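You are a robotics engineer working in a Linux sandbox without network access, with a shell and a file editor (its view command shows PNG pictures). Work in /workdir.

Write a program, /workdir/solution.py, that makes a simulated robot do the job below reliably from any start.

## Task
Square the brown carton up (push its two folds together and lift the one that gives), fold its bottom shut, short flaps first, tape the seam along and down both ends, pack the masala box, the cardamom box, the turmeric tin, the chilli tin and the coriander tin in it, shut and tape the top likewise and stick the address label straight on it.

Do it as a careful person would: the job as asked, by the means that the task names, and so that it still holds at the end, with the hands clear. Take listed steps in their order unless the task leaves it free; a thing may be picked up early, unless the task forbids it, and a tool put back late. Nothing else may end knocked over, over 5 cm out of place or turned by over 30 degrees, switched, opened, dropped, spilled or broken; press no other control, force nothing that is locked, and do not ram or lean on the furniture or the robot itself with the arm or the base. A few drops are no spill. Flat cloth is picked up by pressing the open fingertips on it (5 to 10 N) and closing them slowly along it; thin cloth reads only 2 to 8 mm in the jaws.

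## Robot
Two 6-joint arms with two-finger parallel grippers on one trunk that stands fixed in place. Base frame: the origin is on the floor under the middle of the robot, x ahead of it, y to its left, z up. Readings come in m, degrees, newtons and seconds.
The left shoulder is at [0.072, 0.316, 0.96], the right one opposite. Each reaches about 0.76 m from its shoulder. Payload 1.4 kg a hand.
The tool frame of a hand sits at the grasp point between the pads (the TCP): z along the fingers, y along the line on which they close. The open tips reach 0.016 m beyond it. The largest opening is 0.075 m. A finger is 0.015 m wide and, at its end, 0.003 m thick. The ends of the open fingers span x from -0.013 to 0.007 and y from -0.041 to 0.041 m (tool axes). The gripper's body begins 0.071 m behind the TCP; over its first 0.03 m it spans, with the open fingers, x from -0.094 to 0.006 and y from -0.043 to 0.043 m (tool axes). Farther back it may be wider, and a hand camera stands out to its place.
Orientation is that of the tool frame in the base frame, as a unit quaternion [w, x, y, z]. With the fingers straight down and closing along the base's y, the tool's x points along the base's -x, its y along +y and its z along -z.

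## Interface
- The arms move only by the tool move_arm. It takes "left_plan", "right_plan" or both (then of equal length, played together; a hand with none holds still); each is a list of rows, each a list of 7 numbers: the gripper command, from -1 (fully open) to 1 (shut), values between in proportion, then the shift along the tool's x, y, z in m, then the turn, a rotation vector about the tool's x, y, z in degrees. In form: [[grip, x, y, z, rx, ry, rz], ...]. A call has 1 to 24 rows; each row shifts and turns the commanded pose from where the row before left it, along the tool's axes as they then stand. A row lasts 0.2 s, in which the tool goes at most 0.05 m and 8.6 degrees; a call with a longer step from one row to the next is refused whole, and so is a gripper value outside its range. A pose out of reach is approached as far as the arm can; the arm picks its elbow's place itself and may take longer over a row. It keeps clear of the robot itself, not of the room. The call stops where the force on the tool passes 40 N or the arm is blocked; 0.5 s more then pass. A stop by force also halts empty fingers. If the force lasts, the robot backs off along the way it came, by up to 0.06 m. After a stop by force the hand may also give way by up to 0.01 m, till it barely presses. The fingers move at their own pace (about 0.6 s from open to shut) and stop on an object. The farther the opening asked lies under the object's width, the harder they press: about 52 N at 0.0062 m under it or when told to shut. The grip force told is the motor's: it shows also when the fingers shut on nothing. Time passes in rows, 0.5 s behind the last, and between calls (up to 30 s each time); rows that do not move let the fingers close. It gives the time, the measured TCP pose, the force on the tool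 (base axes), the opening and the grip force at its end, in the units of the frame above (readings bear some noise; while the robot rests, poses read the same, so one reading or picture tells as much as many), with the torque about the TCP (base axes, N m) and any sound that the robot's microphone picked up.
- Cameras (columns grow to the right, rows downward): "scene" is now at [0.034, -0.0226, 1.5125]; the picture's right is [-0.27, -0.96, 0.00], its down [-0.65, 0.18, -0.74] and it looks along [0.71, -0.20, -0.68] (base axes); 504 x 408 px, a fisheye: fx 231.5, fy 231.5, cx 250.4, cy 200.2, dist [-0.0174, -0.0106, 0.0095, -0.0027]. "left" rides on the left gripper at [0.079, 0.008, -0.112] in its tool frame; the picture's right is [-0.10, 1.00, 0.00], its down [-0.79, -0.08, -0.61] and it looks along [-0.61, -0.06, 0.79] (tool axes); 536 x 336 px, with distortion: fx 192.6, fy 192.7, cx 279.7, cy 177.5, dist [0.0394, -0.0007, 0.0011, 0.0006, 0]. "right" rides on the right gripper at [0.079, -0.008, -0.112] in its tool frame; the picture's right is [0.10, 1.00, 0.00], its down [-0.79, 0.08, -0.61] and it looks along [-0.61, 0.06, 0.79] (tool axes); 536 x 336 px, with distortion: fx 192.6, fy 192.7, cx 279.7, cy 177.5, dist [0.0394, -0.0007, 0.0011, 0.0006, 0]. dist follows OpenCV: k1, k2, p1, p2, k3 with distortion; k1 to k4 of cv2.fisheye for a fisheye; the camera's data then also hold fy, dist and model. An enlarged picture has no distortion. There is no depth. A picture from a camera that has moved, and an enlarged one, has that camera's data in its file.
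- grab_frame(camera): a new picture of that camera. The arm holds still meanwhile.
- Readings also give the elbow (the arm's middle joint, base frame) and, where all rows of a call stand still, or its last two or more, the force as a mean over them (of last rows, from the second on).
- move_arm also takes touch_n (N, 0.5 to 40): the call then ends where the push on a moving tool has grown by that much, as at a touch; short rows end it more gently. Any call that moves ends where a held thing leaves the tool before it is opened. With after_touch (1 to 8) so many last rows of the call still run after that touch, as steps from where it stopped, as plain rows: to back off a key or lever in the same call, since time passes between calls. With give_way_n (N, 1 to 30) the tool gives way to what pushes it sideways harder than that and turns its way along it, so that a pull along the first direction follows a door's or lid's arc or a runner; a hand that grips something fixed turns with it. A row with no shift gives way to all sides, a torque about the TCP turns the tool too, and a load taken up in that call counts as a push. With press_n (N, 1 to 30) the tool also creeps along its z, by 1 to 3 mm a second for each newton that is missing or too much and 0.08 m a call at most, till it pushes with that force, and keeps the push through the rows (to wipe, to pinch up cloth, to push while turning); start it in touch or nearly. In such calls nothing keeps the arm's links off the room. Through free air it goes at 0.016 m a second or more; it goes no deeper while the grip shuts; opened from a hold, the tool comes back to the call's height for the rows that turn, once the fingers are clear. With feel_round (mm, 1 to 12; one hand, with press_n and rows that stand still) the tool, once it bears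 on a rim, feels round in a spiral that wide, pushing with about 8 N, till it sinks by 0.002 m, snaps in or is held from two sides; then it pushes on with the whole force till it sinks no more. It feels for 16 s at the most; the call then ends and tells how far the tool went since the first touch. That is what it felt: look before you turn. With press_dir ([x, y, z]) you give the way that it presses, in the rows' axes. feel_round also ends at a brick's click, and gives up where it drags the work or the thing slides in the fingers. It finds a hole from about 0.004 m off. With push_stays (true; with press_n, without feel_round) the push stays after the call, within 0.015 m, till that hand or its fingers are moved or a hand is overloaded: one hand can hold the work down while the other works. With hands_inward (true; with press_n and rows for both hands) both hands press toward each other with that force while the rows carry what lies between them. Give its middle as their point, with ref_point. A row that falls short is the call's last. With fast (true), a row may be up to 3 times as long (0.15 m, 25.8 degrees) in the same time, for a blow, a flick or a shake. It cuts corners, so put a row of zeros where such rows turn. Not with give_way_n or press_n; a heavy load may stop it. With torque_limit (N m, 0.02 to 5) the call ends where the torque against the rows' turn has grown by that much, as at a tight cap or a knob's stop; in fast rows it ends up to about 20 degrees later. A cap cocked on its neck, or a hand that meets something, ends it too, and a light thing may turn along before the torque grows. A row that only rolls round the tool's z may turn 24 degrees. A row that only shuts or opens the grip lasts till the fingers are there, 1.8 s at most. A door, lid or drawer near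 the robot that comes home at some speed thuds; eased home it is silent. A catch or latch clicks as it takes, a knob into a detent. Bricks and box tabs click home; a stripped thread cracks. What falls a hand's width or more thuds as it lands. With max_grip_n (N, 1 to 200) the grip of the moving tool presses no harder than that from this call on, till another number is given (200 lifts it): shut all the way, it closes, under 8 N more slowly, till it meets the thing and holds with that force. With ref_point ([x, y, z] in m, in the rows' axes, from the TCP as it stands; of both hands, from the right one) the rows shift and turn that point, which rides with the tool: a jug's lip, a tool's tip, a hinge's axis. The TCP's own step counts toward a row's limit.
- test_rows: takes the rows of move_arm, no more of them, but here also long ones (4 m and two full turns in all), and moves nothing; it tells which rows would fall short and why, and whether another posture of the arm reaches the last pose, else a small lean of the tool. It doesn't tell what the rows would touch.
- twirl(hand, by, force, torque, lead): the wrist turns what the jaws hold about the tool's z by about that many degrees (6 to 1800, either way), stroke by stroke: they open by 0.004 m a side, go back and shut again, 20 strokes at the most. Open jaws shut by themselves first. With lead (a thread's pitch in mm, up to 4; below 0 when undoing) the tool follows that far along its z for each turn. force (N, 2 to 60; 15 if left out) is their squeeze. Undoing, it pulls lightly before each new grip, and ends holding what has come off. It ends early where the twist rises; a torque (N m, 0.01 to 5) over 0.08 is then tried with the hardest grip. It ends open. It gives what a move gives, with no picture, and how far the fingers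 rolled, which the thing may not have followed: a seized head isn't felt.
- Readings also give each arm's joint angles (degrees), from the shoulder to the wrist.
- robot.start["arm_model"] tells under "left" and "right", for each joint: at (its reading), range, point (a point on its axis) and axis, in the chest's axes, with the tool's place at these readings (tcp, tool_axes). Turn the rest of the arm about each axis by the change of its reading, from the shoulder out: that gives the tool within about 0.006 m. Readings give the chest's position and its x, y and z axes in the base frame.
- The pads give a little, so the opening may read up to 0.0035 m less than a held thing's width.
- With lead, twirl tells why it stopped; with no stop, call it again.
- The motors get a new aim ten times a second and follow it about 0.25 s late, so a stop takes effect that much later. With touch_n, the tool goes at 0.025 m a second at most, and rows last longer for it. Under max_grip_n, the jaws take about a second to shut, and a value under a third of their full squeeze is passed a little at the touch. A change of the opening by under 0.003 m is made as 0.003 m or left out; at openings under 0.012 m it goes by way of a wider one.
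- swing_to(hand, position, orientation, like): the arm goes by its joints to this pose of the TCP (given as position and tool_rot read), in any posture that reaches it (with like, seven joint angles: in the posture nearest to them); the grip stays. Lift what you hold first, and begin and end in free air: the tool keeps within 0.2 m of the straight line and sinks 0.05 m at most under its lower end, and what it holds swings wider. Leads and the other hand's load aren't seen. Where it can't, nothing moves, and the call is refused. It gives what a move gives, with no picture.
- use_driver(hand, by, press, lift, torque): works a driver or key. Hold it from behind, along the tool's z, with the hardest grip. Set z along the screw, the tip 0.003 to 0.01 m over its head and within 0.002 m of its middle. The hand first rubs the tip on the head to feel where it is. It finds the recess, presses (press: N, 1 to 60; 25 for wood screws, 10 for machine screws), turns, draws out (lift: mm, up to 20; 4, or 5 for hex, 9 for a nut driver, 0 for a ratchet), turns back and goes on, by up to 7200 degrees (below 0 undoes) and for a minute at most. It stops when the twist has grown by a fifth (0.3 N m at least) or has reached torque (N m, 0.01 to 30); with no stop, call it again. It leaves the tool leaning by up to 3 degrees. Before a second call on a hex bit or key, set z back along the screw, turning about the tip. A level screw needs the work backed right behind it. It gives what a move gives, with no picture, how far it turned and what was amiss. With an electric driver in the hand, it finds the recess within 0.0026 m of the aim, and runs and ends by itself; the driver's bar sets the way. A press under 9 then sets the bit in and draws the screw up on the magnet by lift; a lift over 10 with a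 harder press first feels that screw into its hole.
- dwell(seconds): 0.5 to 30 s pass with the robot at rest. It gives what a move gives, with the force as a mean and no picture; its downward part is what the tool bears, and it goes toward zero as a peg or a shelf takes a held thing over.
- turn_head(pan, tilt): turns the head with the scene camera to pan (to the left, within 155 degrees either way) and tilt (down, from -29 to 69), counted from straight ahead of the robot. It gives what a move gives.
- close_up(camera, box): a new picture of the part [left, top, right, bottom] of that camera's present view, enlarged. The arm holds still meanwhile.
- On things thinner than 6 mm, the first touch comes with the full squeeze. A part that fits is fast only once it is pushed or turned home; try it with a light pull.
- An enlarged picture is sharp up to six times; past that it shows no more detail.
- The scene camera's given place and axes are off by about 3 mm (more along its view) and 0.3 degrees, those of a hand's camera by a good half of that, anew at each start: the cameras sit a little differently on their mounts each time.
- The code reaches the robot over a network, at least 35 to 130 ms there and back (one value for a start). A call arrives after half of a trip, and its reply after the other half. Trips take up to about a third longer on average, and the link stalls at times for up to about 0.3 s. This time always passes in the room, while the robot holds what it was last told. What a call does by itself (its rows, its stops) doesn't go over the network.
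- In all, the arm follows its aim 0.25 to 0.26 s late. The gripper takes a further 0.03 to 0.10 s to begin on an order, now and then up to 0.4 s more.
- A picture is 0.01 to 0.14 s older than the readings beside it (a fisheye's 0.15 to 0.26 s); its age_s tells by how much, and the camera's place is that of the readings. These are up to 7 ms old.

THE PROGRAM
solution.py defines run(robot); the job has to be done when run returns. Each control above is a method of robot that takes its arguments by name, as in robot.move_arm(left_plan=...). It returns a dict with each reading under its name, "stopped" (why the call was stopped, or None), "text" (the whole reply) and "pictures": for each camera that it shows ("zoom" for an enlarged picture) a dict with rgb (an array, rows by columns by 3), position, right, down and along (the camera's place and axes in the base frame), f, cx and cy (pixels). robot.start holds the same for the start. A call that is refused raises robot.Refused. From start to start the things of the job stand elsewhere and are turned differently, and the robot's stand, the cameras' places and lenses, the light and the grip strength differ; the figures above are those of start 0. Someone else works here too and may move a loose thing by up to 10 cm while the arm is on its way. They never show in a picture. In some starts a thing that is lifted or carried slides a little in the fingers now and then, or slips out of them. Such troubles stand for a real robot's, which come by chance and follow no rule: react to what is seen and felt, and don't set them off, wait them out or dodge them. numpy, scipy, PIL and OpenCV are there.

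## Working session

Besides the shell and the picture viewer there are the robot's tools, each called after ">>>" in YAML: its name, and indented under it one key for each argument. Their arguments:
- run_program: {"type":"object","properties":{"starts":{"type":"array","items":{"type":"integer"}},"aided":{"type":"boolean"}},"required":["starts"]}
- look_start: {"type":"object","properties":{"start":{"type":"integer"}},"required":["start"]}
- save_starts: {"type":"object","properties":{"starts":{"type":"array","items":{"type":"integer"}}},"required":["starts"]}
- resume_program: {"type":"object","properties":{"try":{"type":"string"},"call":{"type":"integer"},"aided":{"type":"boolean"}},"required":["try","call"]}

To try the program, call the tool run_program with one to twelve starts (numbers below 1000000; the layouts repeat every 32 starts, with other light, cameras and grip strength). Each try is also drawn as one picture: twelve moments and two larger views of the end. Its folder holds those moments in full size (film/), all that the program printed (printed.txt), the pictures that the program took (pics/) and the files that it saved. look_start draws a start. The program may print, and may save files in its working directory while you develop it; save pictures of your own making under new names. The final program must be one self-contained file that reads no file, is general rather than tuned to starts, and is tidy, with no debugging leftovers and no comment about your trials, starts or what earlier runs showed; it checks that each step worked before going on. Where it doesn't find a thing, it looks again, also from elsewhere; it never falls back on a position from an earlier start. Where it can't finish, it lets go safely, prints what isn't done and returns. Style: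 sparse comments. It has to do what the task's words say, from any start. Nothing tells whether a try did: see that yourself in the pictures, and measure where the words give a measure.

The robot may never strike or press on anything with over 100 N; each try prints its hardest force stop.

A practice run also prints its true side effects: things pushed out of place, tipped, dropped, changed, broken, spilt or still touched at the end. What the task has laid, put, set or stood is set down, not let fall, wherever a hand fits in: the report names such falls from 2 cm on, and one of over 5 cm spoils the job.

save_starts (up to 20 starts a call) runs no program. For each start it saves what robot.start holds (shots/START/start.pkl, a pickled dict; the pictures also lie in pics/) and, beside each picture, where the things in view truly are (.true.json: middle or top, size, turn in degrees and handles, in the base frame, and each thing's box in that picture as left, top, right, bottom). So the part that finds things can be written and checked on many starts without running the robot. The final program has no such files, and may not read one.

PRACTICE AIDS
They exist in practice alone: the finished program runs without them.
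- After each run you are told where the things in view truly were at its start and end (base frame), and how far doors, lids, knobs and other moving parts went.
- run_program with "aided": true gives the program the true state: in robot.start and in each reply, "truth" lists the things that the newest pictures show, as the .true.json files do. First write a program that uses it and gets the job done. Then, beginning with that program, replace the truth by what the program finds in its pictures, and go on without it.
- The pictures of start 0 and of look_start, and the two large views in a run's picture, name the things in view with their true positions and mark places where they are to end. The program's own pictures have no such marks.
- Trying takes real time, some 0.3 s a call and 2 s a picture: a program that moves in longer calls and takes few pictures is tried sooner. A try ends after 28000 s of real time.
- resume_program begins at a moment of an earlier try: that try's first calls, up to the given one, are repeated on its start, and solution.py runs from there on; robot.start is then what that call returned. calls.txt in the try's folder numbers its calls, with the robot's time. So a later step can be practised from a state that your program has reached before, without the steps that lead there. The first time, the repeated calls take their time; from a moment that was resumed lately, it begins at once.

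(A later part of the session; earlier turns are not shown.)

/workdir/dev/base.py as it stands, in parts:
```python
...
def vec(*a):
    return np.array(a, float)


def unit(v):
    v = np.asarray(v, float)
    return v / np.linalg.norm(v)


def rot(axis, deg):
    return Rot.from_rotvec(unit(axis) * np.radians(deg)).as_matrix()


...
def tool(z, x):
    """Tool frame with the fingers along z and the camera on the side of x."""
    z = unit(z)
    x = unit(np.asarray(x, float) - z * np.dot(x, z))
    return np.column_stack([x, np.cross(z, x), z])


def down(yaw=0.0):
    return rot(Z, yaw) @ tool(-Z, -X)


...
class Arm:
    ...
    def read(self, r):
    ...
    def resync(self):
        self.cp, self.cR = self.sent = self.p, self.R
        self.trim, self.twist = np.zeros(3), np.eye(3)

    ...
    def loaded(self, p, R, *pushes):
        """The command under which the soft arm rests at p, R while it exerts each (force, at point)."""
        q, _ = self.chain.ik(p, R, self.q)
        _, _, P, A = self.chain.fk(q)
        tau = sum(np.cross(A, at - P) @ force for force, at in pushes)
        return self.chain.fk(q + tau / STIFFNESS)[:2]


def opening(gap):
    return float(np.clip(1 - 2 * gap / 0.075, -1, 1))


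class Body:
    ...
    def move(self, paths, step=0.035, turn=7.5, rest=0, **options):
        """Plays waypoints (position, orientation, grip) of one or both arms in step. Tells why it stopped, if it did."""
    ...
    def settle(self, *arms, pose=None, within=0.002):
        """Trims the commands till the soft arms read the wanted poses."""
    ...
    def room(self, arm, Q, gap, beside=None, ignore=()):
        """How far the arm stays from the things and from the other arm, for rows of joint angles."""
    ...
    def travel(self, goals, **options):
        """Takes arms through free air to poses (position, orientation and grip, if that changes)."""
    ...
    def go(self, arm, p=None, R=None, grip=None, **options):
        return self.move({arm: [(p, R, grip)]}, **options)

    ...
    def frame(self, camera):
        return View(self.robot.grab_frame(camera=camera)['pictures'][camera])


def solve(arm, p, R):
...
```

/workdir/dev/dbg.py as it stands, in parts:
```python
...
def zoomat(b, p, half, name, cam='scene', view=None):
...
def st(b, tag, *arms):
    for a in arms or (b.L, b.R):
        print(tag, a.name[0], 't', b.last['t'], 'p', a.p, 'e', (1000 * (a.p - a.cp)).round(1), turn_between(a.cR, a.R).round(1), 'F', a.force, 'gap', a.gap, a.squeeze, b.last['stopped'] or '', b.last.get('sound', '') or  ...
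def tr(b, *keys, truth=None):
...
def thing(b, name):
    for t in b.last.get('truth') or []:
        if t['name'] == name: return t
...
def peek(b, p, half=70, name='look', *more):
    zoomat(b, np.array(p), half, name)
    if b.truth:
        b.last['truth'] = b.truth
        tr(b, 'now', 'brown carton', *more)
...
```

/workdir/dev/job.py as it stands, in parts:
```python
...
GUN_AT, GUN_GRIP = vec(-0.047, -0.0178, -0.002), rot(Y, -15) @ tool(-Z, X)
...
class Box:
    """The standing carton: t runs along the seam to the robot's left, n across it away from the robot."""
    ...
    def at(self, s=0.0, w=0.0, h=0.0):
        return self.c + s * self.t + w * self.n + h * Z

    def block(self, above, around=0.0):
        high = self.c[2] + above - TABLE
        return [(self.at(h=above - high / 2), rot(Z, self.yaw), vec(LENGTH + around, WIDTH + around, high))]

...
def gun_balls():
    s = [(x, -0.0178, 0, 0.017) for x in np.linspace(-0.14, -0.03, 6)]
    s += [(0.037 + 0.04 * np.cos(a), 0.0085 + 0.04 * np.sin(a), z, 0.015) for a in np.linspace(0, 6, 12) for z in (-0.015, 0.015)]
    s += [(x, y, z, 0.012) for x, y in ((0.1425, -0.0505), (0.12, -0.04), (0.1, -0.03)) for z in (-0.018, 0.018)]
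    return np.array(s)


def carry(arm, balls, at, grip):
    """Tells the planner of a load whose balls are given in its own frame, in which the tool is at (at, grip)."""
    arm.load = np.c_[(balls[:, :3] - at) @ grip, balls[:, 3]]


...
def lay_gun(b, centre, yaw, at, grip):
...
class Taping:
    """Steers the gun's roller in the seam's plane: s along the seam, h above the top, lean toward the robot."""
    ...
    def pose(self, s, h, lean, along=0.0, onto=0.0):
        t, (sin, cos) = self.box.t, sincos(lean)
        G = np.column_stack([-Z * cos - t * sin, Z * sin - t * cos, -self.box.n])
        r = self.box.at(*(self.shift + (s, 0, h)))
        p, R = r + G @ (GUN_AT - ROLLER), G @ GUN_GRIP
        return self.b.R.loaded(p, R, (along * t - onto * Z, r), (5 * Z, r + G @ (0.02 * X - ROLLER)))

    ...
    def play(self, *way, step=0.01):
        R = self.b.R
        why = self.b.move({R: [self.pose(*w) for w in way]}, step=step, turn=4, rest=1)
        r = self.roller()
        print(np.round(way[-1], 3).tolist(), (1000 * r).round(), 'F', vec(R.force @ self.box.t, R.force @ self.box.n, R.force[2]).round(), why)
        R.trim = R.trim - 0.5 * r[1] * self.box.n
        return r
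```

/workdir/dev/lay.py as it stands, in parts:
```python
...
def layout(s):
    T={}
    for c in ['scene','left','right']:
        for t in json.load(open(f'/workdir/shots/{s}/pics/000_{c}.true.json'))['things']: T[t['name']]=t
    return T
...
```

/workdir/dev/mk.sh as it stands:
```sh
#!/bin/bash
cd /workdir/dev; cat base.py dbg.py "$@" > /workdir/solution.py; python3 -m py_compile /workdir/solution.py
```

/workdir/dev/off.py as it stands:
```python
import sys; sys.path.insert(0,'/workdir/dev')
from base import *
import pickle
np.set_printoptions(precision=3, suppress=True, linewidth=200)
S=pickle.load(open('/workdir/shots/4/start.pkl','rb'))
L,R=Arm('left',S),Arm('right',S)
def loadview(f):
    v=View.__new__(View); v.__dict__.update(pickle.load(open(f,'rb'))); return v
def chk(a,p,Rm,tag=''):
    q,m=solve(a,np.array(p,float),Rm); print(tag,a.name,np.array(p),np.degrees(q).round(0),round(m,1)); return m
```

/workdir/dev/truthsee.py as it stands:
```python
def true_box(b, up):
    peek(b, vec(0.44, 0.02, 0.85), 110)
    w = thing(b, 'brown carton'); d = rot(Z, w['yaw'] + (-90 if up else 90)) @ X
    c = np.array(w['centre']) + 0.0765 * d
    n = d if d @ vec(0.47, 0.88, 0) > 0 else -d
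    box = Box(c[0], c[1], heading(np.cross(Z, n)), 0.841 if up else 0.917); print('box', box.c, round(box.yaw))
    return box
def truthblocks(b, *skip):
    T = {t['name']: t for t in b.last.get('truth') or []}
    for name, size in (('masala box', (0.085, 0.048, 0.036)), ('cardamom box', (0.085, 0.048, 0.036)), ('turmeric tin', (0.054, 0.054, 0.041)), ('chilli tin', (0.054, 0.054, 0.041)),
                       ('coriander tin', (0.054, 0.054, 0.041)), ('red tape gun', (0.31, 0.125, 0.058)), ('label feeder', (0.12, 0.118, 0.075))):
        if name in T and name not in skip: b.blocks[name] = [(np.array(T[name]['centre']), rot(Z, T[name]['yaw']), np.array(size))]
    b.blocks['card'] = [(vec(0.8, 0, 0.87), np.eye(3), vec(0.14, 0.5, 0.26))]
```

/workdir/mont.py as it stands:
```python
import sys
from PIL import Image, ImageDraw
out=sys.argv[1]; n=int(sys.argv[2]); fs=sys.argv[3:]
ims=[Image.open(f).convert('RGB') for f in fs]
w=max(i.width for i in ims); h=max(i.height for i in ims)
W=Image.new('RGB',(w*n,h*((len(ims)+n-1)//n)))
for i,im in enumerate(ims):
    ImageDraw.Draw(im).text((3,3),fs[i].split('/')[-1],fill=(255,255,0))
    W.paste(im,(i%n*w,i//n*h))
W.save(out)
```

View /tmp/m.png

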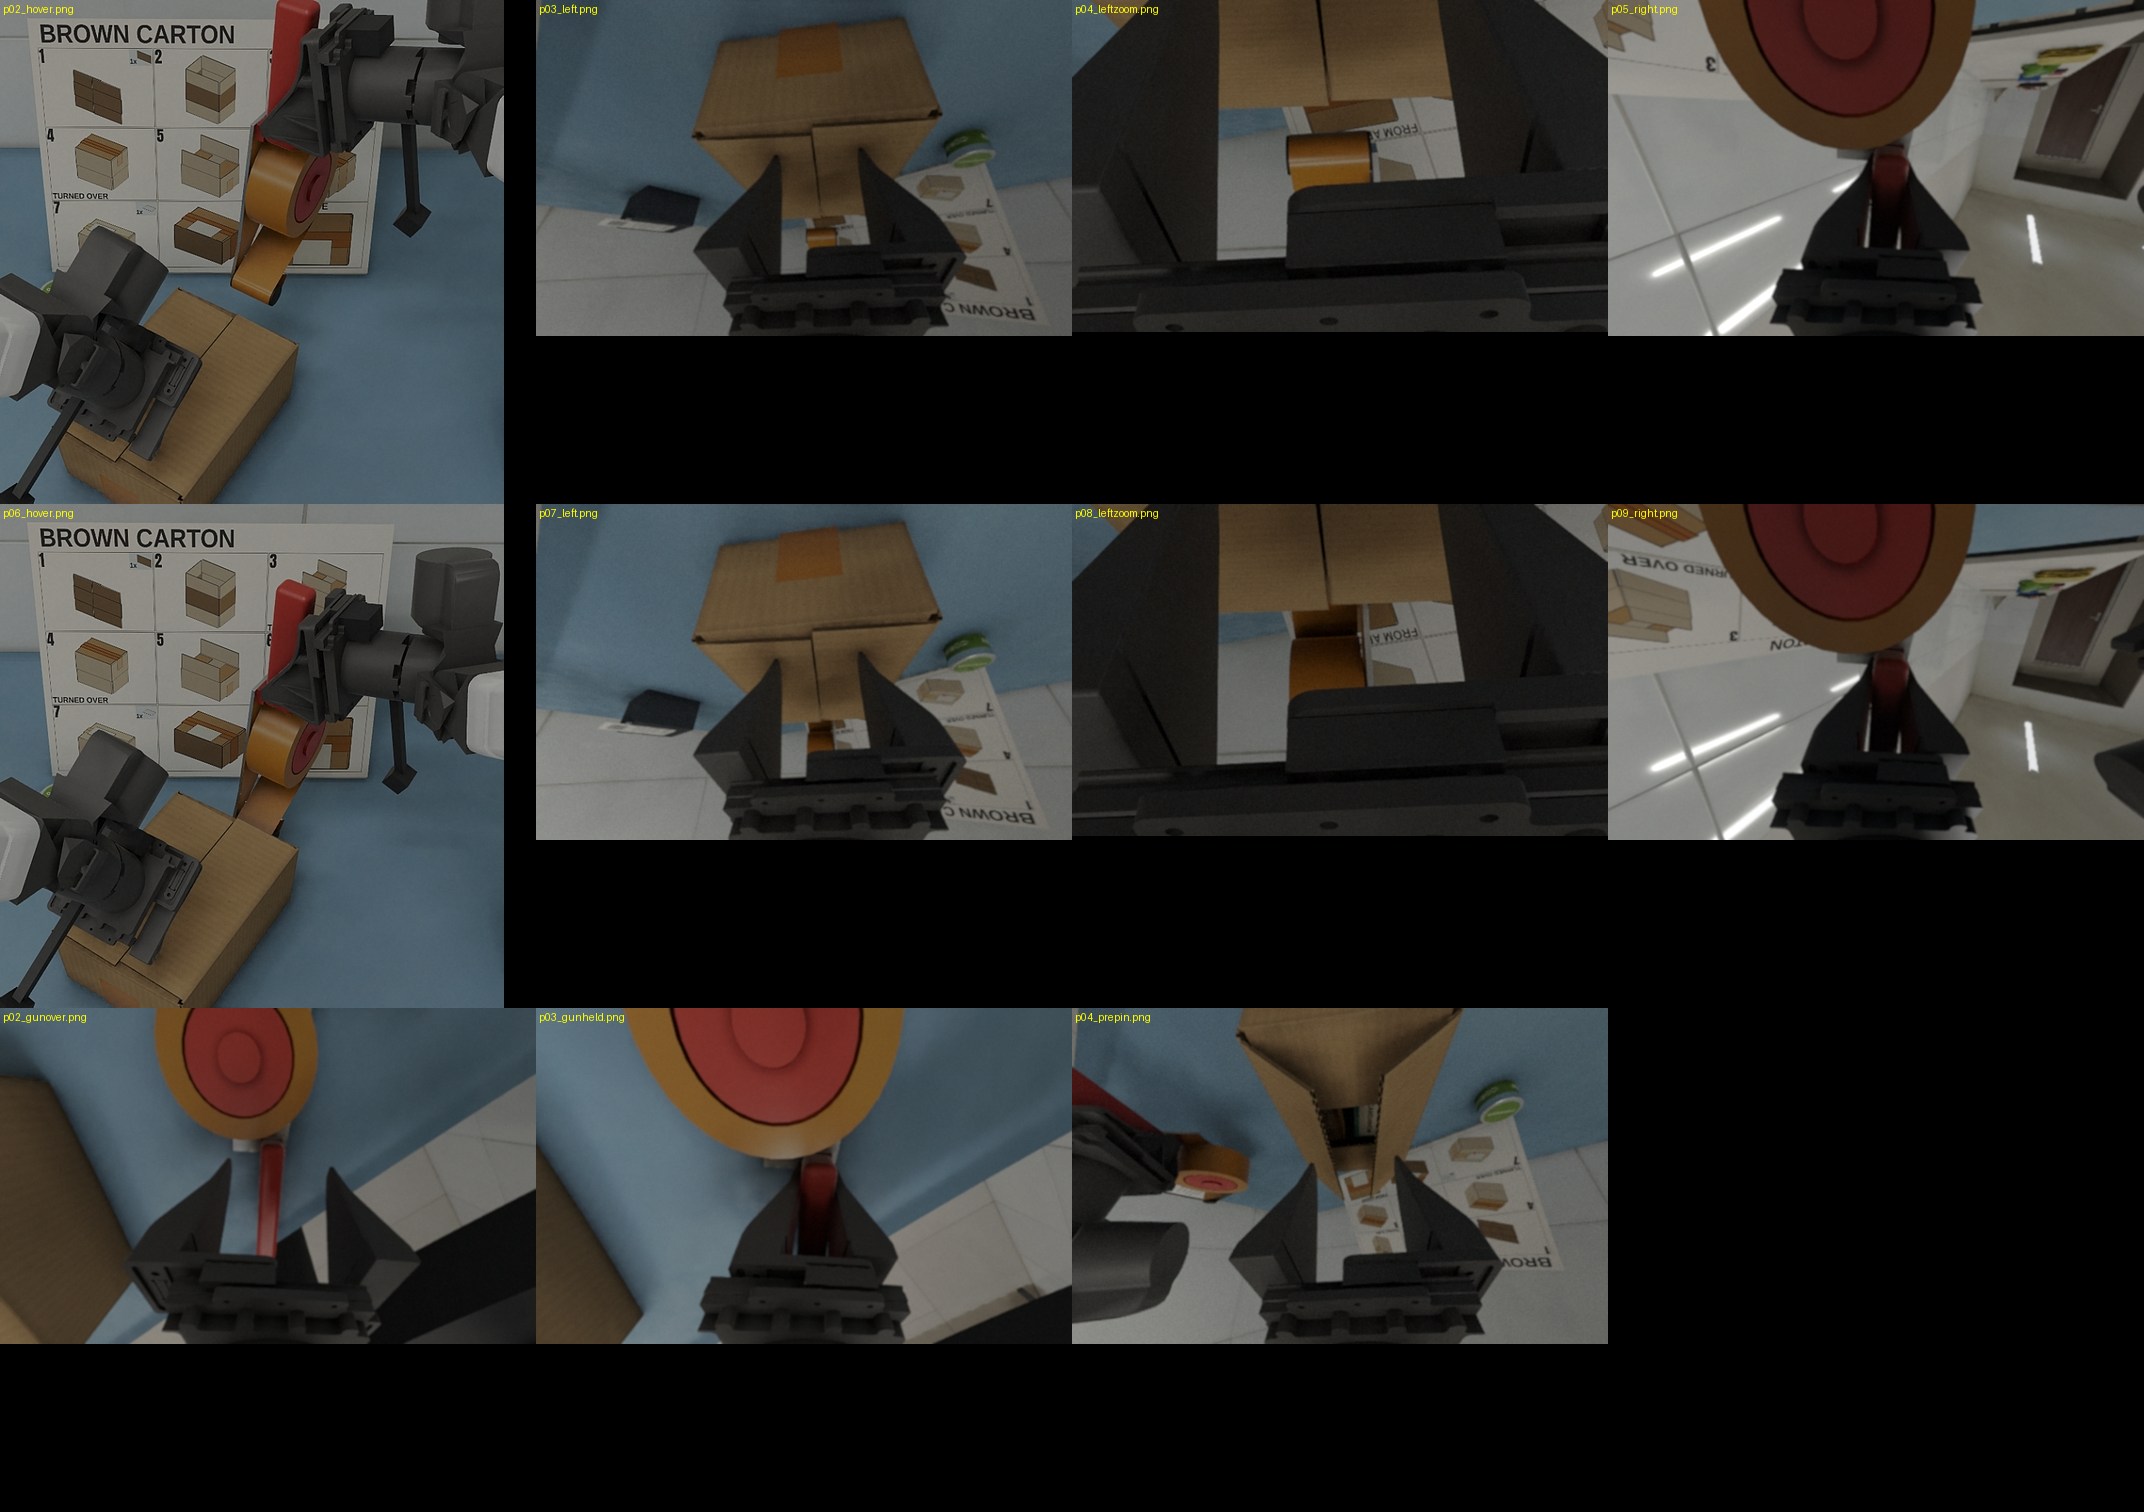

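```bash
cd /workdir/dev; tail -1 ../runs/055_start28/calls.txt; cat >> truthsee.py <<'EOF'
def gunerr(b):
    g = thing(b, 'red tape gun'); R = b.R
    if not g: return print('   gun unseen')
    G = R.R @ GUN_GRIP.T; o = R.p - G @ GUN_AT
    c, h = np.array(g['centre']), np.array(g['handles'][0])
    h0 = o + G @ vec(-0.0927, -0.0178, 0)
    print('   gun err centre', (1000 * (c - o)).round(), 'handle', (1000 * (h - h0)).round(), 'tilt', g['tilt'], g['yaw'], g['foot_top_z'])
    return (c - o) + ((c - o) - (h - h0)) * 1.1
def look_from(b, arm, eye, target, name):
    cam = vec(0.079, 0.008 * arm.side, -0.112); ax = unit(vec(-0.61, -0.06 * arm.side, 0.79)); best = (-1e9,)
    for off in (0, 15, -15, 25):
        for roll in range(0, 360, 15):
            d = unit(target - eye); R = rot(d, roll) @ Rot.align_vectors([d], [rot(Y, off) @ ax])[0].as_matrix(); p = eye - R @ cam
            q, m = solve(arm, p, R)
            if m > 3: best = max(best, (min(b.room(arm, q, arm.gap)[0], 0.04) - abs(off) * 1e-4, p, R), key=lambda k: k[0])
    if best[0] < 0.005: return print('no view', name, best[0])
    b.travel({arm: best[1:]}); v = b.frame(arm.name); zoomat(b, target, 90, name, cam=arm.name, view=v)
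EOF
cat > e28.py <<'EOF'
def run(robot):
    b = Body(robot); L, R = b.L, b.R
    box = true_box(b, True); truthblocks(b, 'red tape gun'); t, n = box.t, box.n; carry(R, gun_balls(), GUN_AT, GUN_GRIP); b.blocks['carton'] = box.block(0.01, 0.01)
    T = Taping(b, box); play = T.play
    T.shift = T.shift - vec(0.009, -0.006, -0.007)
    r = play((-0.15, -0.05, 0)); R.trim = R.trim - (r[0] + 0.15) * t - (r[2] + 0.05) * Z
    r = play((-0.124, -0.05, 0, 7)); T.shift[0] += r[0] + 0.124
    r = play((-0.124, -0.03, 0, 7, -1)); R.trim = R.trim - (r[2] + 0.03) * Z
    r = play((-0.124, -0.016, 0, 7, -1))
    r = play((-0.124, -0.010, 0, 0, -1))
    r = play((-0.124, 0.02, 5, 0, -1), (-0.103, 0.02, 10))
    r = play((-0.103, 0.012, 12, 0.3, 7)); T.shift[2] += r[2] - 0.012
    r = play((-0.05, 0.012, 15, 1, 7))
    b.go(L, L.cp + 0.06 * Z + 0.02 * t, step=0.015); L.resync()
    z = unit(-Z - 1.4 * n - 0.4 * t); RL = tool(z, -Z); pl = box.at(0, 0.06, 0.004) - 0.014 * z
    b.travel({L: (pl + 0.03 * Z + 0.01 * n, RL, opening(0.04))}); b.settle(L)
    b.move({L: [L.loaded(pl, RL, (-18 * Z, pl))]}, step=0.01, rest=1); st(b, 'side', L)
    play((0.02, 0.012, 30, 1, 7)); r = play((0.08, 0.012, 50, 1, 7)); T.shift[2] += r[2] - 0.012
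    r = play((0.18 - r[0], 0.012, 54, 1, 7))
    r = play((0.1, 0.02, 54))
    r = play((0.13, 0.02, 54), (0.13, -0.006, 54))
    r = play((0.124, -0.006, 54, -7)); r = play((0.124, -0.05, 54, -7, 1))
    b.heard = []
    for g in (46, 40, 33, 26, 19, 12):
        play((0.124, -0.05, g, -5, 0))
        if 'snap' in b.heard: break
    play((0.17, -0.05, g))
    b.go(L, L.cp + 0.06 * Z + 0.04 * n, step=0.015); L.resync()
    b.travel({L: (vec(0.33, 0.33, 0.98), down(), 1)})
    lay_gun(b, vec(0.375, -0.22, 0.769), -42, GUN_AT, GUN_GRIP)
    look_from(b, R, box.at(-0.2, -0.13, 0.05), box.at(-0.11, 0, -0.04), 'far')
    b.travel({R: (vec(0.3, -0.28, 0.98), down(), -1)})
    peek(b, box.c, 55); b.go(R)
EOF
./mk.sh job.py truthsee.py e28.py
```

```text
356 638.3 s move_arm
```

>>> resume_program:
  try: "055_start28"
  call: 356
  aided: true

```text
start 28: the program ran to its end; ended at 717 s after 41 calls; force stops 0; side effects: none; picture: runs/056_start28/film.png
truly, at the start (base frame, m): brown carton middle [0.415, 0.075, 0.742], turned -90.0 degrees; masala box middle [0.49, 0.444, 0.758], turned -144.0 degrees; brown carton inside top [0.37, 0.075, 0.818], turned -90.0 degrees; cardamom box middle [0.553, 0.277, 0.758], turned 27.0 degrees; turmeric tin middle [0.27, 0.364, 0.76], turned -55.0 degrees; chilli tin middle [0.374, 0.37, 0.76], turned 18.0 degrees; coriander tin middle [0.624, 0.187, 0.76], turned -115.0 degrees; address label middle [0.405, -0.43, 0.815], turned -90.0 degrees; label feeder middle [0.431, -0.43, 0.777], turned -90.0 degrees; red tape gun middle [0.438, -0.281, 0.769], turned 2.0 degrees; brown carton left bottom flap middle [0.33, 0.11, 0.748], turned to 0.0 degrees (shut 90.0, open 0.0); brown carton left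 wall middle [0.415, 0.11, 0.748], turned to 2.0 degrees (shut 90.0, open 0.0); brown carton front bottom flap middle [0.326, 0.075, 0.742], turned to 0.0 degrees (shut 90.0, open 0.0); brown carton left top flap middle [0.5, 0.11, 0.748], turned to 0.0 degrees (shut 90.0, open 0.0); brown carton right bottom flap middle [0.33, -0.11, 0.744], turned to -0.0 degrees (shut 90.0, open 0.0); brown carton front top flap middle [0.504, 0.075, 0.742], turned to 0.0 degrees (shut 90.0, open 0.0)
truly, at the end (base frame, m): brown carton middle [0.544, -0.119, 0.792], turned 161.0 degrees; masala box middle [0.602, -0.105, 0.765], turned 165.0 degrees; brown carton inside top [0.568, -0.047, 0.748], turned 161.0 degrees; cardamom box middle [0.62, -0.038, 0.765], turned -20.0 degrees; turmeric tin middle [0.33, 0.427, 0.76], turned -58.0 degrees; coriander tin middle [0.624, 0.187, 0.76], turned -115.0 degrees; address label middle [0.405, -0.43, 0.815], turned -90.0 degrees; red tape gun middle [0.373, -0.226, 0.769], turned -42.0 degrees; label feeder middle [0.431, -0.43, 0.777], turned -90.0 degrees; brown carton front top flap middle [0.556, -0.083, 0.843], turned to 90.3 degrees (shut 90.0, open 0.0); brown carton right top flap middle [0.496, -0.021, 0.839], turned to 90.0 degrees (shut 90.0, open 0.0); brown carton right wall middle [0.459, -0.01, 0.792], turned to 87.4 degrees (shut 90.0, open 0.0); brown carton right bottom flap middle [0.496, -0.021, 0.745], turned to 89.7 degrees (shut 90.0, open 0.0); brown carton back top flap middle [0.574, -0.008, 0.843], turned to 90.3 degrees (shut 90.0, open 0.0); brown carton left top flap middle [0.635, -0.07, 0.839], turned to 90.0 degrees (shut 90.0, open 0.0); brown carton back wall middle [0.586, 0.028, 0.792], turned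 to 92.6 degrees (shut 90.0, open 0.0)
truly, parts that move: brown carton left bottom flap turns from 90 (shut) to 0 (open) degrees: 0 at the start, 0 to 89.8 on the way, 89.7 at the end; brown carton left wall turns from 90 (shut) to 0 (open) degrees: 2 at the start, 2 to 87.5 on the way, 87.4 at the end; brown carton front bottom flap turns from 90 (shut) to 0 (open) degrees: 0 at the start, 0 to 90.1 on the way, 90 at the end; brown carton left top flap turns from 90 (shut) to 0 (open) degrees: 0 at the start, 0 to 90 on the way, 90 at the end; brown carton right bottom flap turns from 90 (shut) to 0 (open) degrees: -0 at the start, -0 to 89.7 on the way, 89.7 at the end; brown carton front top flap turns from 90 (shut) to 0 (open) degrees: 0 at the start, 0 to 90.3 on the way, 90.3 at the end; brown carton right top flap turns from 90 (shut) to 0 (open) degrees: 90 at the start, 90 to 90 on the way, 90 at the end; brown carton right wall turns from 90 (shut) to 0 (open) degrees: 87.4 at the start, 87.4 to 87.5 on the way, 87.4 at the end
restored from /workdir/runs/055_start28/state.pkl 0.0001 638.3
   truth: brown carton [0.41, -0.035, 0.792] yaw 147.0 tilt 90; btf=90; bw=93; fbf=90; ftf=90; lbf=90; ltf=90; lw=87; rtf=90; rw=87
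box [0.4517 0.0292 0.841 ] 147
[-0.15, -0.05, 0.0] [-154.    6.  -47.] F [ 5. -5. -4.] None
   [t=642.1] heard: rip
[-0.124, -0.05, 0.0, 7.0] [-111.   -3.  -55.] F [-13.   4.  -4.] None
   [t=643.5] heard: rip
[-0.124, -0.03, 0.0, 7.0, -1.0] [-123.    5.  -30.] F [-13.   4.  -5.] None
   [t=644.6] heard: rip
[-0.124, -0.016, 0.0, 7.0, -1.0] [-123.    3.  -18.] F [-9.  1. -8.] None
[-0.124, -0.01, 0.0, 0.0, -1.0] [-130.    3.  -11.] F [-5.  3. -5.] None
[-0.103, 0.02, 10.0] [-92.  -6.  16.] F [-3.  5. -3.] None
   [t=650.9] heard: rip
[-0.103, 0.012, 12.0, 0.3, 7.0] [-88.  -4.   7.] F [-1.  0.  6.] None
   [t=653.1] heard: rip
[-0.05, 0.012, 15.0, 1.0, 7.0] [-39.   4.  14.] F [-3.  4.  5.] None
side l t 667.2 p [0.4828 0.1008 0.8508] e [ -9.  -14.9  29.1] [-0.8 -8.8 -2.6] F [ 0.7  5.9 22.7] gap 0.0396 0.5  
   [t=670.4] heard: rip, rip
[0.02, 0.012, 30.0, 1.0, 7.0] [35.  3. 16.] F [-0.  3.  5.] None
   [t=673.8] heard: rip, rip
[0.08, 0.012, 50.0, 1.0, 7.0] [95. -5. 14.] F [-3. -3.  6.] None
   [t=675.0] heard: rip
[0.085, 0.012, 54.0, 1.0, 7.0] [98. -6. 12.] F [-2. -4.  5.] None
[0.1, 0.02, 54.0] [116.  -1.  20.] F [-3. -5. -4.] None
[0.13, -0.006, 54.0] [143.  -3.  -6.] F [-0. -0. -1.] None
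   [t=680.3] heard: rip
[0.124, -0.006, 54.0, -7.0] [124. -13.  -3.] F [ 8.  1. -2.] None
   [t=682.0] heard: rip
[0.124, -0.05, 54.0, -7.0, 1.0] [125. -11. -49.] F [ 8. -1. -1.] None
   [t=683.6] heard: snap, rip, snap, rip
[0.124, -0.05, 46.0, -5.0, 0.0] [126.   4. -47.] F [ 6.  2. -5.] None
   [t=685.8] the left upper arm leant on something, up to 7 N: 
[0.17, -0.05, 46.0] [175.   1. -50.] F [-8. -9. -4.] None
   [t=687.4] the left upper arm leant on something, up to 7 N: 
   [t=698.8] heard: snap
laid r t 703.9 p [ 0.331  -0.203   0.7688] e [ 2.8 -1.2  3.8] [-0.1  1.2  0. ] F [-2.6  1.2  5.1] gap 0.0218 58.5  
   truth: brown carton [0.544, -0.119, 0.792] yaw 161.0 tilt 90; btf=90; bw=93; ftf=90; ltf=90; rbf=90; rtf=90; rw=87
```

```bash
cd /workdir; ls runs/056_start28; tail -30 runs/056_start28/calls.txt | tr '\n' ';'; python3 mont.py /tmp/m.png 2 runs/056_start28/p0[2-9]*.png
```

```text
calls.txt
film
film.png
p01_look.pkl
p01_look.png
p02_far.pkl
p02_far.png
p03_look.pkl
p03_look.png
pics
printed.txt
solution.py
state.pkl
368 659.1 s move_arm;369 663.1 s move_arm;370 664.1 s move_arm;371 665.0 s move_arm;372 667.2 s move_arm;373 670.4 s move_arm;374 673.8 s move_arm;375 675.0 s move_arm;376 676.5 s move_arm;377 678.7 s move_arm;378 680.3 s move_arm;379 682.0 s move_arm;380 683.6 s move_arm;381 685.8 s move_arm;382 687.4 s move_arm;383 690.9 s move_arm;384 694.0 s move_arm;385 698.8 s move_arm;386 699.8 s move_arm;387 700.8 s move_arm;388 701.8 s move_arm;389 703.9 s move_arm;390 705.3 s move_arm;391 706.7 s move_arm;392 712.9 s move_arm;393 713.0 s grab_frame;394 713.0 s close_up;395 716.5 s move_arm;396 716.5 s close_up;397 717.5 s move_arm;
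```

View /tmp/m.png

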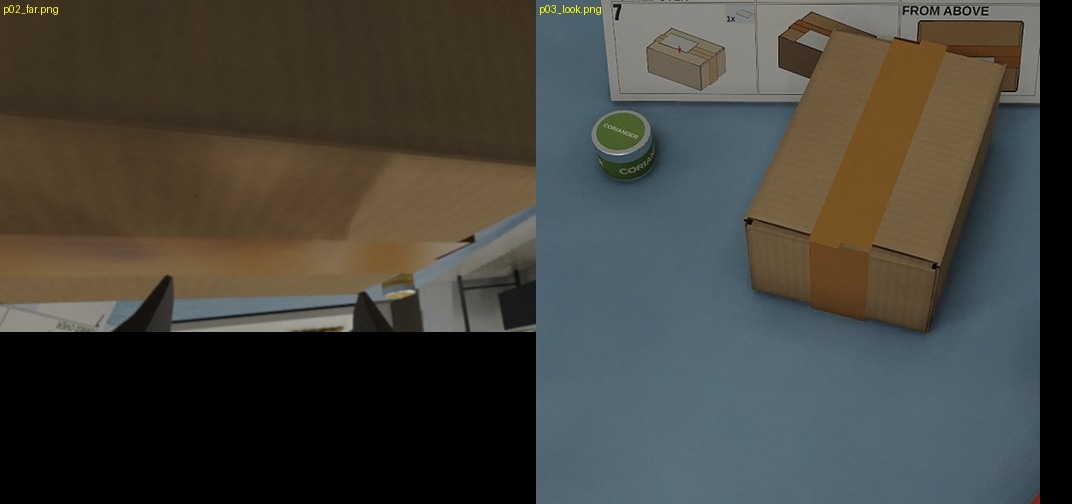

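View /workdir/runs/056_start28/film.png

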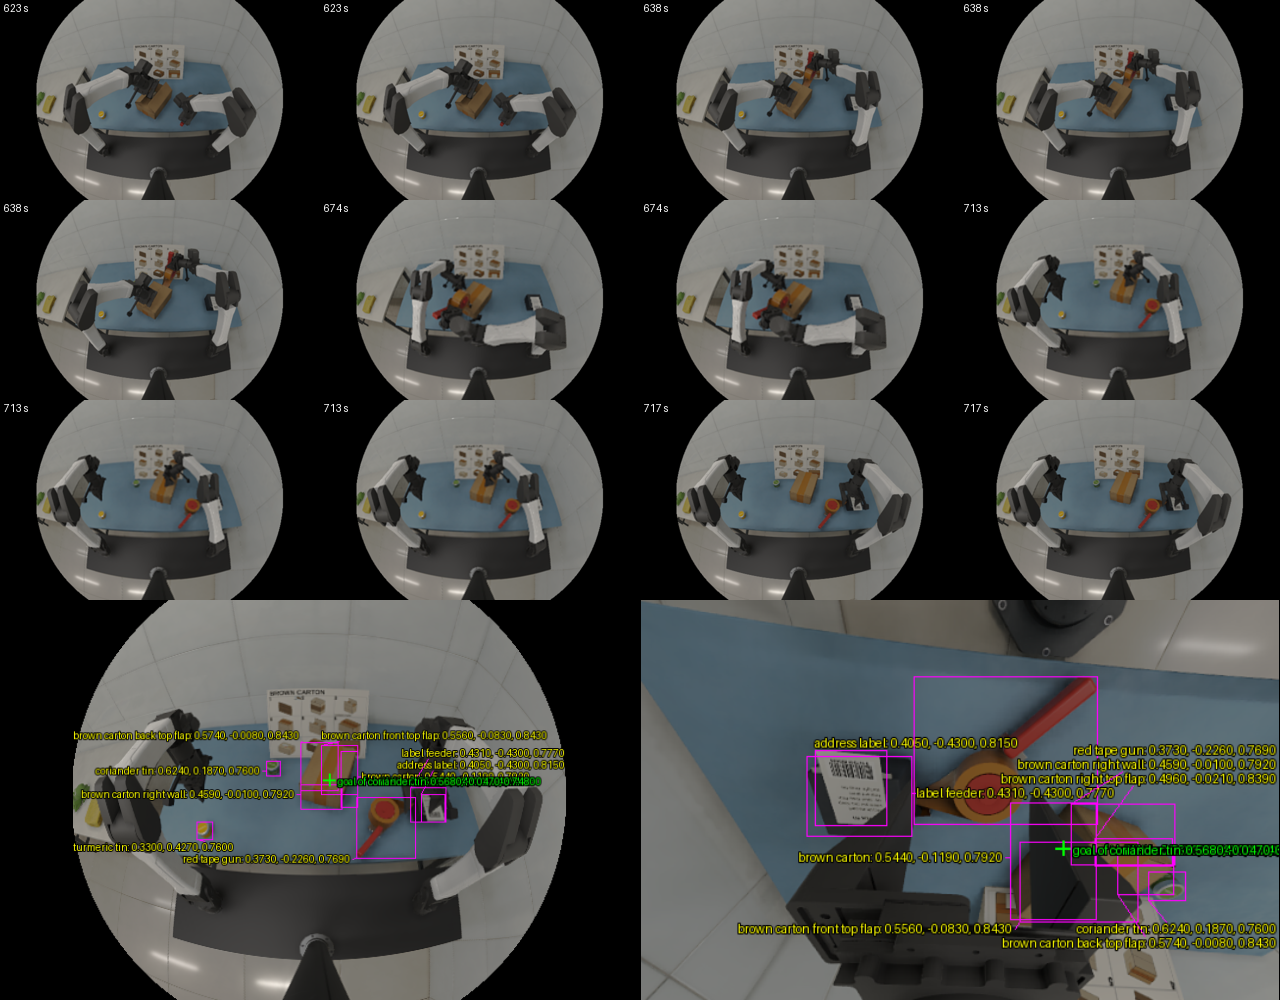

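```bash
cd /workdir/dev; python3 - <<'EOF'
s=open('dbg.py').read()
s+='''
_route = Body.route
def _logroute(self, arm, goal, gap, **k):
    way = _route(self, arm, goal, gap, **k)
    Q = np.vstack([np.linspace(a, b, 2 + int(np.abs(b - a).max() / 0.07)) for a, b in zip(way, way[1:])])
    r = self.room(arm, Q, gap)
    if r.min() < min(r[0], r[-1], 0.015) - 0.006: print('   TIGHT route', arm.name, r[[0, r.argmin(), -1]].round(3))
    return way
Body.route = _logroute
'''
open('dbg.py','w').write(s)
EOF
cat > e29.py <<'EOF'
def run(robot):
    b = Body(robot); L, R = b.L, b.R
    box = Box(0.4517, 0.0292, 147, 0.841); true_box(b, True); truthblocks(b, 'red tape gun'); t, n = box.t, box.n; carry(R, gun_balls(), GUN_AT, GUN_GRIP); b.blocks['carton'] = box.block(0.01, 0.01)
    T = Taping(b, box); play = T.play
    p0 = R.cp - T.pose(0.124, -0.05, 54, -7, 1)[0]; T.shift += vec(p0 @ t, p0 @ n, p0[2]); print(T.shift)
    play((0.124, -0.05, 54, -1.5, 0))
    for g in (49, 44, 39, 34, 29):
        play((0.124, -0.05, g, -1.5, 0))
        if 'snap' in b.heard: break
    play((0.145, -0.05, g)); tr(b, 'brown carton')
    play((0.145, 0.05, 10), step=0.02); tr(b, 'brown carton')
    b.go(L, L.p + 0.04 * Z + 0.03 * n, step=0.015); L.resync(); tr(b, 'brown carton')
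    b.travel({L: (vec(0.33, 0.33, 0.98), down(), 1)}); peek(b, box.c, 70)
    lay_gun(b, vec(0.375, -0.22, 0.769), -42, GUN_AT, GUN_GRIP)
    box = true_box(b, True); b.blocks['carton'] = box.block(0.01, 0.01)
    look_from(b, R, box.at(-0.2, -0.13, 0.05), box.at(-0.11, 0, -0.04), 'far')
    b.travel({R: (vec(0.3, -0.28, 0.98), down(), -1)})
    peek(b, box.c, 55); b.go(R)
EOF
./mk.sh job.py truthsee.py e29.py
```

```text
(no output)
```

>>> resume_program:
  try: "056_start28"
  call: 379
  aided: true

```text
start 28: the program ran to its end; ended at 723 s after 25 calls; force stops 0; side effects: none; picture: runs/057_start28/film.png
truly, at the start (base frame, m): brown carton middle [0.415, 0.075, 0.742], turned -90.0 degrees; masala box middle [0.49, 0.444, 0.758], turned -144.0 degrees; brown carton inside top [0.37, 0.075, 0.818], turned -90.0 degrees; cardamom box middle [0.553, 0.277, 0.758], turned 27.0 degrees; turmeric tin middle [0.27, 0.364, 0.76], turned -55.0 degrees; chilli tin middle [0.374, 0.37, 0.76], turned 18.0 degrees; coriander tin middle [0.624, 0.187, 0.76], turned -115.0 degrees; address label middle [0.405, -0.43, 0.815], turned -90.0 degrees; label feeder middle [0.431, -0.43, 0.777], turned -90.0 degrees; red tape gun middle [0.438, -0.281, 0.769], turned 2.0 degrees; brown carton left bottom flap middle [0.33, 0.11, 0.748], turned to 0.0 degrees (shut 90.0, open 0.0); brown carton left wall middle [0.415, 0.11, 0.748], turned to 2.0 degrees (shut 90.0, open 0.0); brown carton front bottom flap middle [0.326, 0.075, 0.742], turned to 0.0 degrees (shut 90.0, open 0.0); brown carton left top flap middle [0.5, 0.11, 0.748], turned to 0.0 degrees (shut 90.0, open 0.0); brown carton right bottom flap middle [0.33, -0.11, 0.744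], turned to -0.0 degrees (shut 90.0, open 0.0); brown carton front top flap middle [0.504, 0.075, 0.742], turned to 0.0 degrees (shut 90.0, open 0.0)
truly, at the end (base frame, m): brown carton middle [0.41, -0.036, 0.792], turned 147.0 degrees; turmeric tin middle [0.33, 0.427, 0.76], turned -58.0 degrees; coriander tin middle [0.624, 0.187, 0.76], turned -115.0 degrees; address label middle [0.405, -0.43, 0.815], turned -90.0 degrees; red tape gun middle [0.376, -0.225, 0.769], turned -42.0 degrees; label feeder middle [0.431, -0.43, 0.777], turned -90.0 degrees; brown carton right top flap middle [0.389, 0.072, 0.839], turned to 90.0 degrees (shut 90.0, open 0.0); brown carton right wall middle [0.356, 0.092, 0.792], turned to 87.4 degrees (shut 90.0, open 0.0); brown carton back top flap middle [0.468, 0.064, 0.843], turned to 90.3 degrees (shut 90.0, open 0.0); brown carton front top flap middle [0.431, -0.004, 0.843], turned to 90.2 degrees (shut 90.0, open 0.0); brown carton back wall middle [0.489, 0.096, 0.792], turned to 92.6 degrees (shut 90.0, open 0.0); brown carton right bottom flap middle [0.389, 0.072, 0.745], turned to 89.7 degrees (shut 90.0, open 0.0); brown carton left top flap middle [0.511, -0.012, 0.839], turned to 90.0 degrees (shut 90.0, open 0.0); brown carton left wall middle [0.543, -0.031, 0.792], turned to 87.4 degrees (shut 90.0, open 0.0)
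truly, parts that move: brown carton left bottom flap turns from 90 (shut) to 0 (open) degrees: 0 at the start, 0 to 0 on the way, 0 at the end; brown carton left wall turns from 90 (shut) to 0 (open) degrees: 2 at the start, 2 to 87.5 on the way, 87.4 at the end; brown carton front bottom flap turns from 90 (shut) to 0 (open) degrees: 0 at the start, 0 to 0 on the way, 0 at the end; brown carton left top flap turns from 90 (shut) to 0 (open) degrees: 0 at the start, 0 to 90 on the way, 90 at the end; brown carton right bottom flap turns from 90 (shut) to 0 (open) degrees: -0 at the start, -0 to 89.7 on the way, 89.7 at the end; brown carton front top flap turns from 90 (shut) to 0 (open) degrees: 0 at the start, 0 to 90.3 on the way, 90.2 at the end; brown carton right top flap turns from 90 (shut) to 0 (open) degrees: 90 at the start, 90 to 90 on the way, 90 at the end; brown carton right wall turns from 90 (shut) to 0 (open) degrees: 87.4 at the start, 87.4 to 87.5 on the way, 87.4 at the end
restored from /workdir/runs/056_start28/state.pkl 0.0006 682.0
   truth: brown carton [0.41, -0.036, 0.792] yaw 147.0 tilt 90; btf=90; bw=93; ftf=90; ltf=90; lw=88; rtf=90; rw=88
box [0.4517 0.0282 0.841 ] 147
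[0.0038 0.006  0.0091]
[0.124, -0.05, 54.0, -1.5, 0.0] [128.  -5. -48.] F [-2. -5. -2.] None
[0.124, -0.05, 49.0, -1.5, 0.0] [128.   5. -46.] F [ 3.  4. -6.] None
[0.124, -0.05, 44.0, -1.5, 0.0] [128.   4. -45.] F [ 1.  2. -7.] None
[0.124, -0.05, 39.0, -1.5, 0.0] [129.   6. -43.] F [ 2.  5. -6.] None
   [t=688.5] heard: snap
[0.124, -0.05, 34.0, -1.5, 0.0] [131.   7. -43.] F [ 4.  5. -7.] None
[0.145, -0.05, 34.0] [160.   3. -46.] F [-2. -3. -4.] None
   truth: brown carton [0.41, -0.036, 0.792] yaw 147.0 tilt 90
[0.145, 0.05, 10.0] [153.   5.  56.] F [ 0. -0. -8.] None
   truth: brown carton [0.41, -0.036, 0.792] yaw 147.0 tilt 90
   truth: brown carton [0.41, -0.036, 0.792] yaw 147.0 tilt 90
   truth: brown carton [0.41, -0.036, 0.792] yaw 147.0 tilt 90; btf=90; bw=93; ftf=90; lw=87; rtf=90; rw=87
laid r t 708.8 p [ 0.3336 -0.2042  0.7682] e [ 5.4 -2.4  3.2] [ 0.7  2.1 -0.5] F [-3.9  0.7  8.4] gap 0.0218 58.0  
   truth: brown carton [0.41, -0.036, 0.792] yaw 147.0 tilt 90; btf=90; bw=93; ftf=90; ltf=90; lw=87; rtf=90; rw=87
box [0.4517 0.0282 0.841 ] 147
   truth: brown carton [0.41, -0.036, 0.792] yaw 147.0 tilt 90; btf=90; bw=93; ftf=90; ltf=90; lw=87; rbf=90; rtf=90; rw=87
```

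```bash
cd /workdir; tail -1 runs/057_start28/calls.txt; python3 mont.py /tmp/m.png 2 runs/057_start28/p0[45]*.png
```

```text
404 722.6 s move_arm
```

View /tmp/m.png

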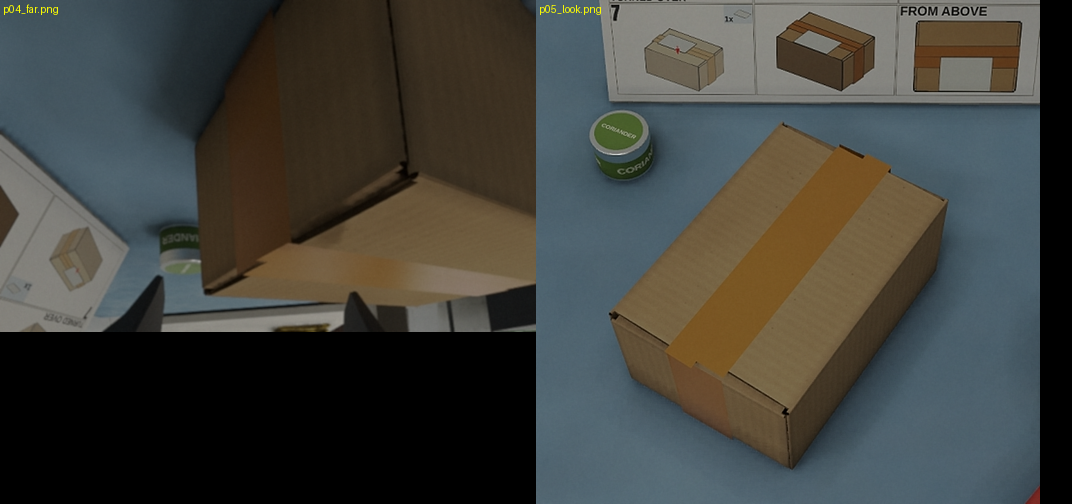

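```bash
cd /workdir/dev; cat > t12.py <<'EOF'
from lay import *
def pose(d,phi,side):
    z=np.sin(np.radians(phi))*d-np.cos(np.radians(phi))*Z
    return tool(z,side*np.cross(Z,d))
for s in range(32):
    T=layout(s); l=T.get('address label'); g=T.get('red tape gun')
    if not l: print(s,'none'); continue
    d=rot(Z,l['yaw']+90)@X; p=np.array(l['centre'])-0.05*d
    out=[]
    for side in (1,-1):
        ok=[phi for phi in range(20,91,5) if min(solve(R,p+o,pose(d,phi,side))[1] for o in (0,-0.05*pose(d,phi,side)[:,2]))>3]
        out.append(ok and (ok[0],ok[-1]))
    print(s,l['centre'][:2],l['yaw'],out,g and g['centre'][:2])
for yaw in (147,152,157):
  t=rot(Z,yaw)@X; n=np.cross(t,Z); c=vec(0.45,0.03,0.85)
  for w in (-0.0375,0.0375):
    for side in (1,-1):
        ok=[phi for phi in range(0,91,5) if min(solve(R,c+0.05*t+w*n+o,pose(-t,phi,side))[1] for o in (0,0.08*Z))>3]
        print(yaw,w,side,ok and (ok[0],ok[-1]))
EOF
python3 t12.py
```

```text
0 [0.406, -0.443] -112.0 [(20, 50), (20, 45)] [0.538, -0.281]
1 [0.345, -0.41] -82.0 [(20, 75), []] None
2 [0.397, -0.371] -89.0 [(20, 50), (20, 40)] [0.488, -0.181]
3 [0.494, -0.416] -95.0 [(20, 65), (20, 65)] None
4 [0.405, -0.43] -90.0 [(20, 70), (20, 45)] [0.438, -0.281]
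5 [0.404, -0.446] -85.0 [(20, 75), []] [0.488, -0.281]
6 [0.433, -0.562] -62.0 [(20, 80), []] None
7 [0.405, -0.43] -90.0 [(20, 70), (20, 45)] None
8 [0.361, -0.486] -98.0 [(20, 70), (20, 20)] [0.438, -0.331]
9 none
10 [0.345, -0.5] -75.0 [(20, 85), []] None
11 [0.452, -0.529] -67.0 [(20, 85), []] [0.438, -0.331]
12 [0.538, -0.506] -126.0 [(20, 70), (20, 75)] [0.488, -0.331]
13 [0.505, -0.38] -90.0 [(20, 70), (20, 65)] [0.538, -0.231]
14 [0.505, -0.43] -90.0 [(20, 70), (20, 65)] [0.538, -0.281]
15 [0.458, -0.487] -112.0 [(20, 65), (20, 65)] [0.438, -0.331]
16 [0.595, -0.447] -126.0 [(20, 75), (20, 80)] None
17 [0.455, -0.48] -90.0 [(20, 75), (55, 65)] None
18 [0.521, -0.416] -78.0 [(20, 80), (60, 70)] [0.488, -0.231]
19 [0.497, -0.418] -62.0 [(20, 85), []] [0.488, -0.231]
20 [0.472, -0.471] -101.0 [(20, 70), (20, 65)] [0.438, -0.281]
21 [0.324, -0.373] -89.0 [(20, 45), (20, 30)] [0.388, -0.181]
22 [0.5, -0.396] -103.0 [(20, 65), (20, 65)] [0.488, -0.231]
23 [0.355, -0.43] -90.0 [(20, 70), []] [0.388, -0.281]
24 [0.268, -0.523] -61.0 [(20, 65), []] None
25 [0.455, -0.48] -90.0 [(20, 75), (55, 65)] [0.488, -0.331]
26 [0.405, -0.48] -90.0 [(20, 75), []] [0.438, -0.331]
27 [0.413, -0.384] -111.0 [(20, 45), (20, 50)] [0.438, -0.231]
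28 [0.405, -0.43] -90.0 [(20, 70), (20, 45)] [0.438, -0.281]
29 none
30 [0.24, -0.48] -97.0 [(20, 85), (90, 90)] None
31 none
147 -0.0375 1 []
147 -0.0375 -1 []
147 0.0375 1 []
147 0.0375 -1 []
152 -0.0375 1 []
152 -0.0375 -1 (20, 80)
152 0.0375 1 []
152 0.0375 -1 []
157 -0.0375 1 []
157 -0.0375 -1 (15, 85)
157 0.0375 1 []
157 0.0375 -1 (75, 85)
```

```bash
cd /workdir/dev; cat > t13.py <<'EOF'
from lay import *
def pose(d,phi,side):
    z=np.sin(np.radians(phi))*d-np.cos(np.radians(phi))*Z
    return tool(z,side*np.cross(Z,d))
print('place: hand heading -> phi range, side +1')
for c in (vec(0.39,0.02,0.85),vec(0.39,-0.05,0.85),vec(0.42,0.09,0.85)):
  for hd in (-30,-15,-5,5,15,30,60):
    d=rot(Z,hd)@X
    ok=[phi for phi in range(0,91,5) if min(solve(R,c+o,pose(d,phi,1))[1] for o in (0,0.08*Z))>3]
    print(c,hd,ok and (ok[0],ok[-1]))
print('pick with offset')
for off in (0,15,30,45):
  r=[]
  for s in range(32):
    T=layout(s); l=T.get('address label')
    if not l: continue
    d0=rot(Z,l['yaw']+90)@X; p=np.array(l['centre'])-0.05*d0; d=rot(Z,off)@d0
    ok=[phi for phi in range(20,91,5) if min(solve(R,p+o,pose(d,phi,1))[1] for o in (0,-0.05*pose(d,phi,1)[:,2]))>3]
    r.append(ok[-1] if ok else 0)
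  print(off,r)
print('left hand placing / pressing')
EOF
python3 t13.py
```

```text
place: hand heading -> phi range, side +1
[0.39 0.02 0.85] -30 []
[0.39 0.02 0.85] -15 (85, 85)
[0.39 0.02 0.85] -5 (80, 85)
[0.39 0.02 0.85] 5 (70, 80)
[0.39 0.02 0.85] 15 (0, 75)
[0.39 0.02 0.85] 30 (0, 75)
[0.39 0.02 0.85] 60 (5, 80)
[ 0.39 -0.05  0.85] -30 []
[ 0.39 -0.05  0.85] -15 []
[ 0.39 -0.05  0.85] -5 (75, 80)
[ 0.39 -0.05  0.85] 5 (60, 75)
[ 0.39 -0.05  0.85] 15 (0, 70)
[ 0.39 -0.05  0.85] 30 (0, 70)
[ 0.39 -0.05  0.85] 60 (0, 75)
[0.42 0.09 0.85] -30 []
[0.42 0.09 0.85] -15 (85, 90)
[0.42 0.09 0.85] -5 (80, 90)
[0.42 0.09 0.85] 5 (70, 85)
[0.42 0.09 0.85] 15 (55, 85)
[0.42 0.09 0.85] 30 (10, 80)
[0.42 0.09 0.85] 60 (15, 85)
pick with offset
0 [50, 75, 50, 65, 70, 75, 80, 70, 70, 85, 85, 70, 70, 70, 65, 75, 75, 80, 85, 70, 45, 65, 70, 65, 75, 75, 45, 70, 85]
15 [60, 85, 70, 75, 80, 85, 50, 80, 80, 75, 70, 70, 75, 80, 70, 70, 80, 85, 85, 75, 80, 70, 80, 50, 80, 85, 50, 80, 85]
30 [75, 80, 80, 80, 85, 80, 20, 85, 85, 60, 40, 75, 80, 85, 80, 75, 85, 85, 65, 80, 85, 75, 85, 40, 85, 80, 65, 85, 75]
45 [80, 70, 85, 85, 80, 70, 0, 80, 75, 45, 20, 80, 85, 85, 85, 80, 75, 70, 35, 85, 80, 85, 75, 30, 75, 70, 75, 80, 65]
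left hand placing / pressing
```

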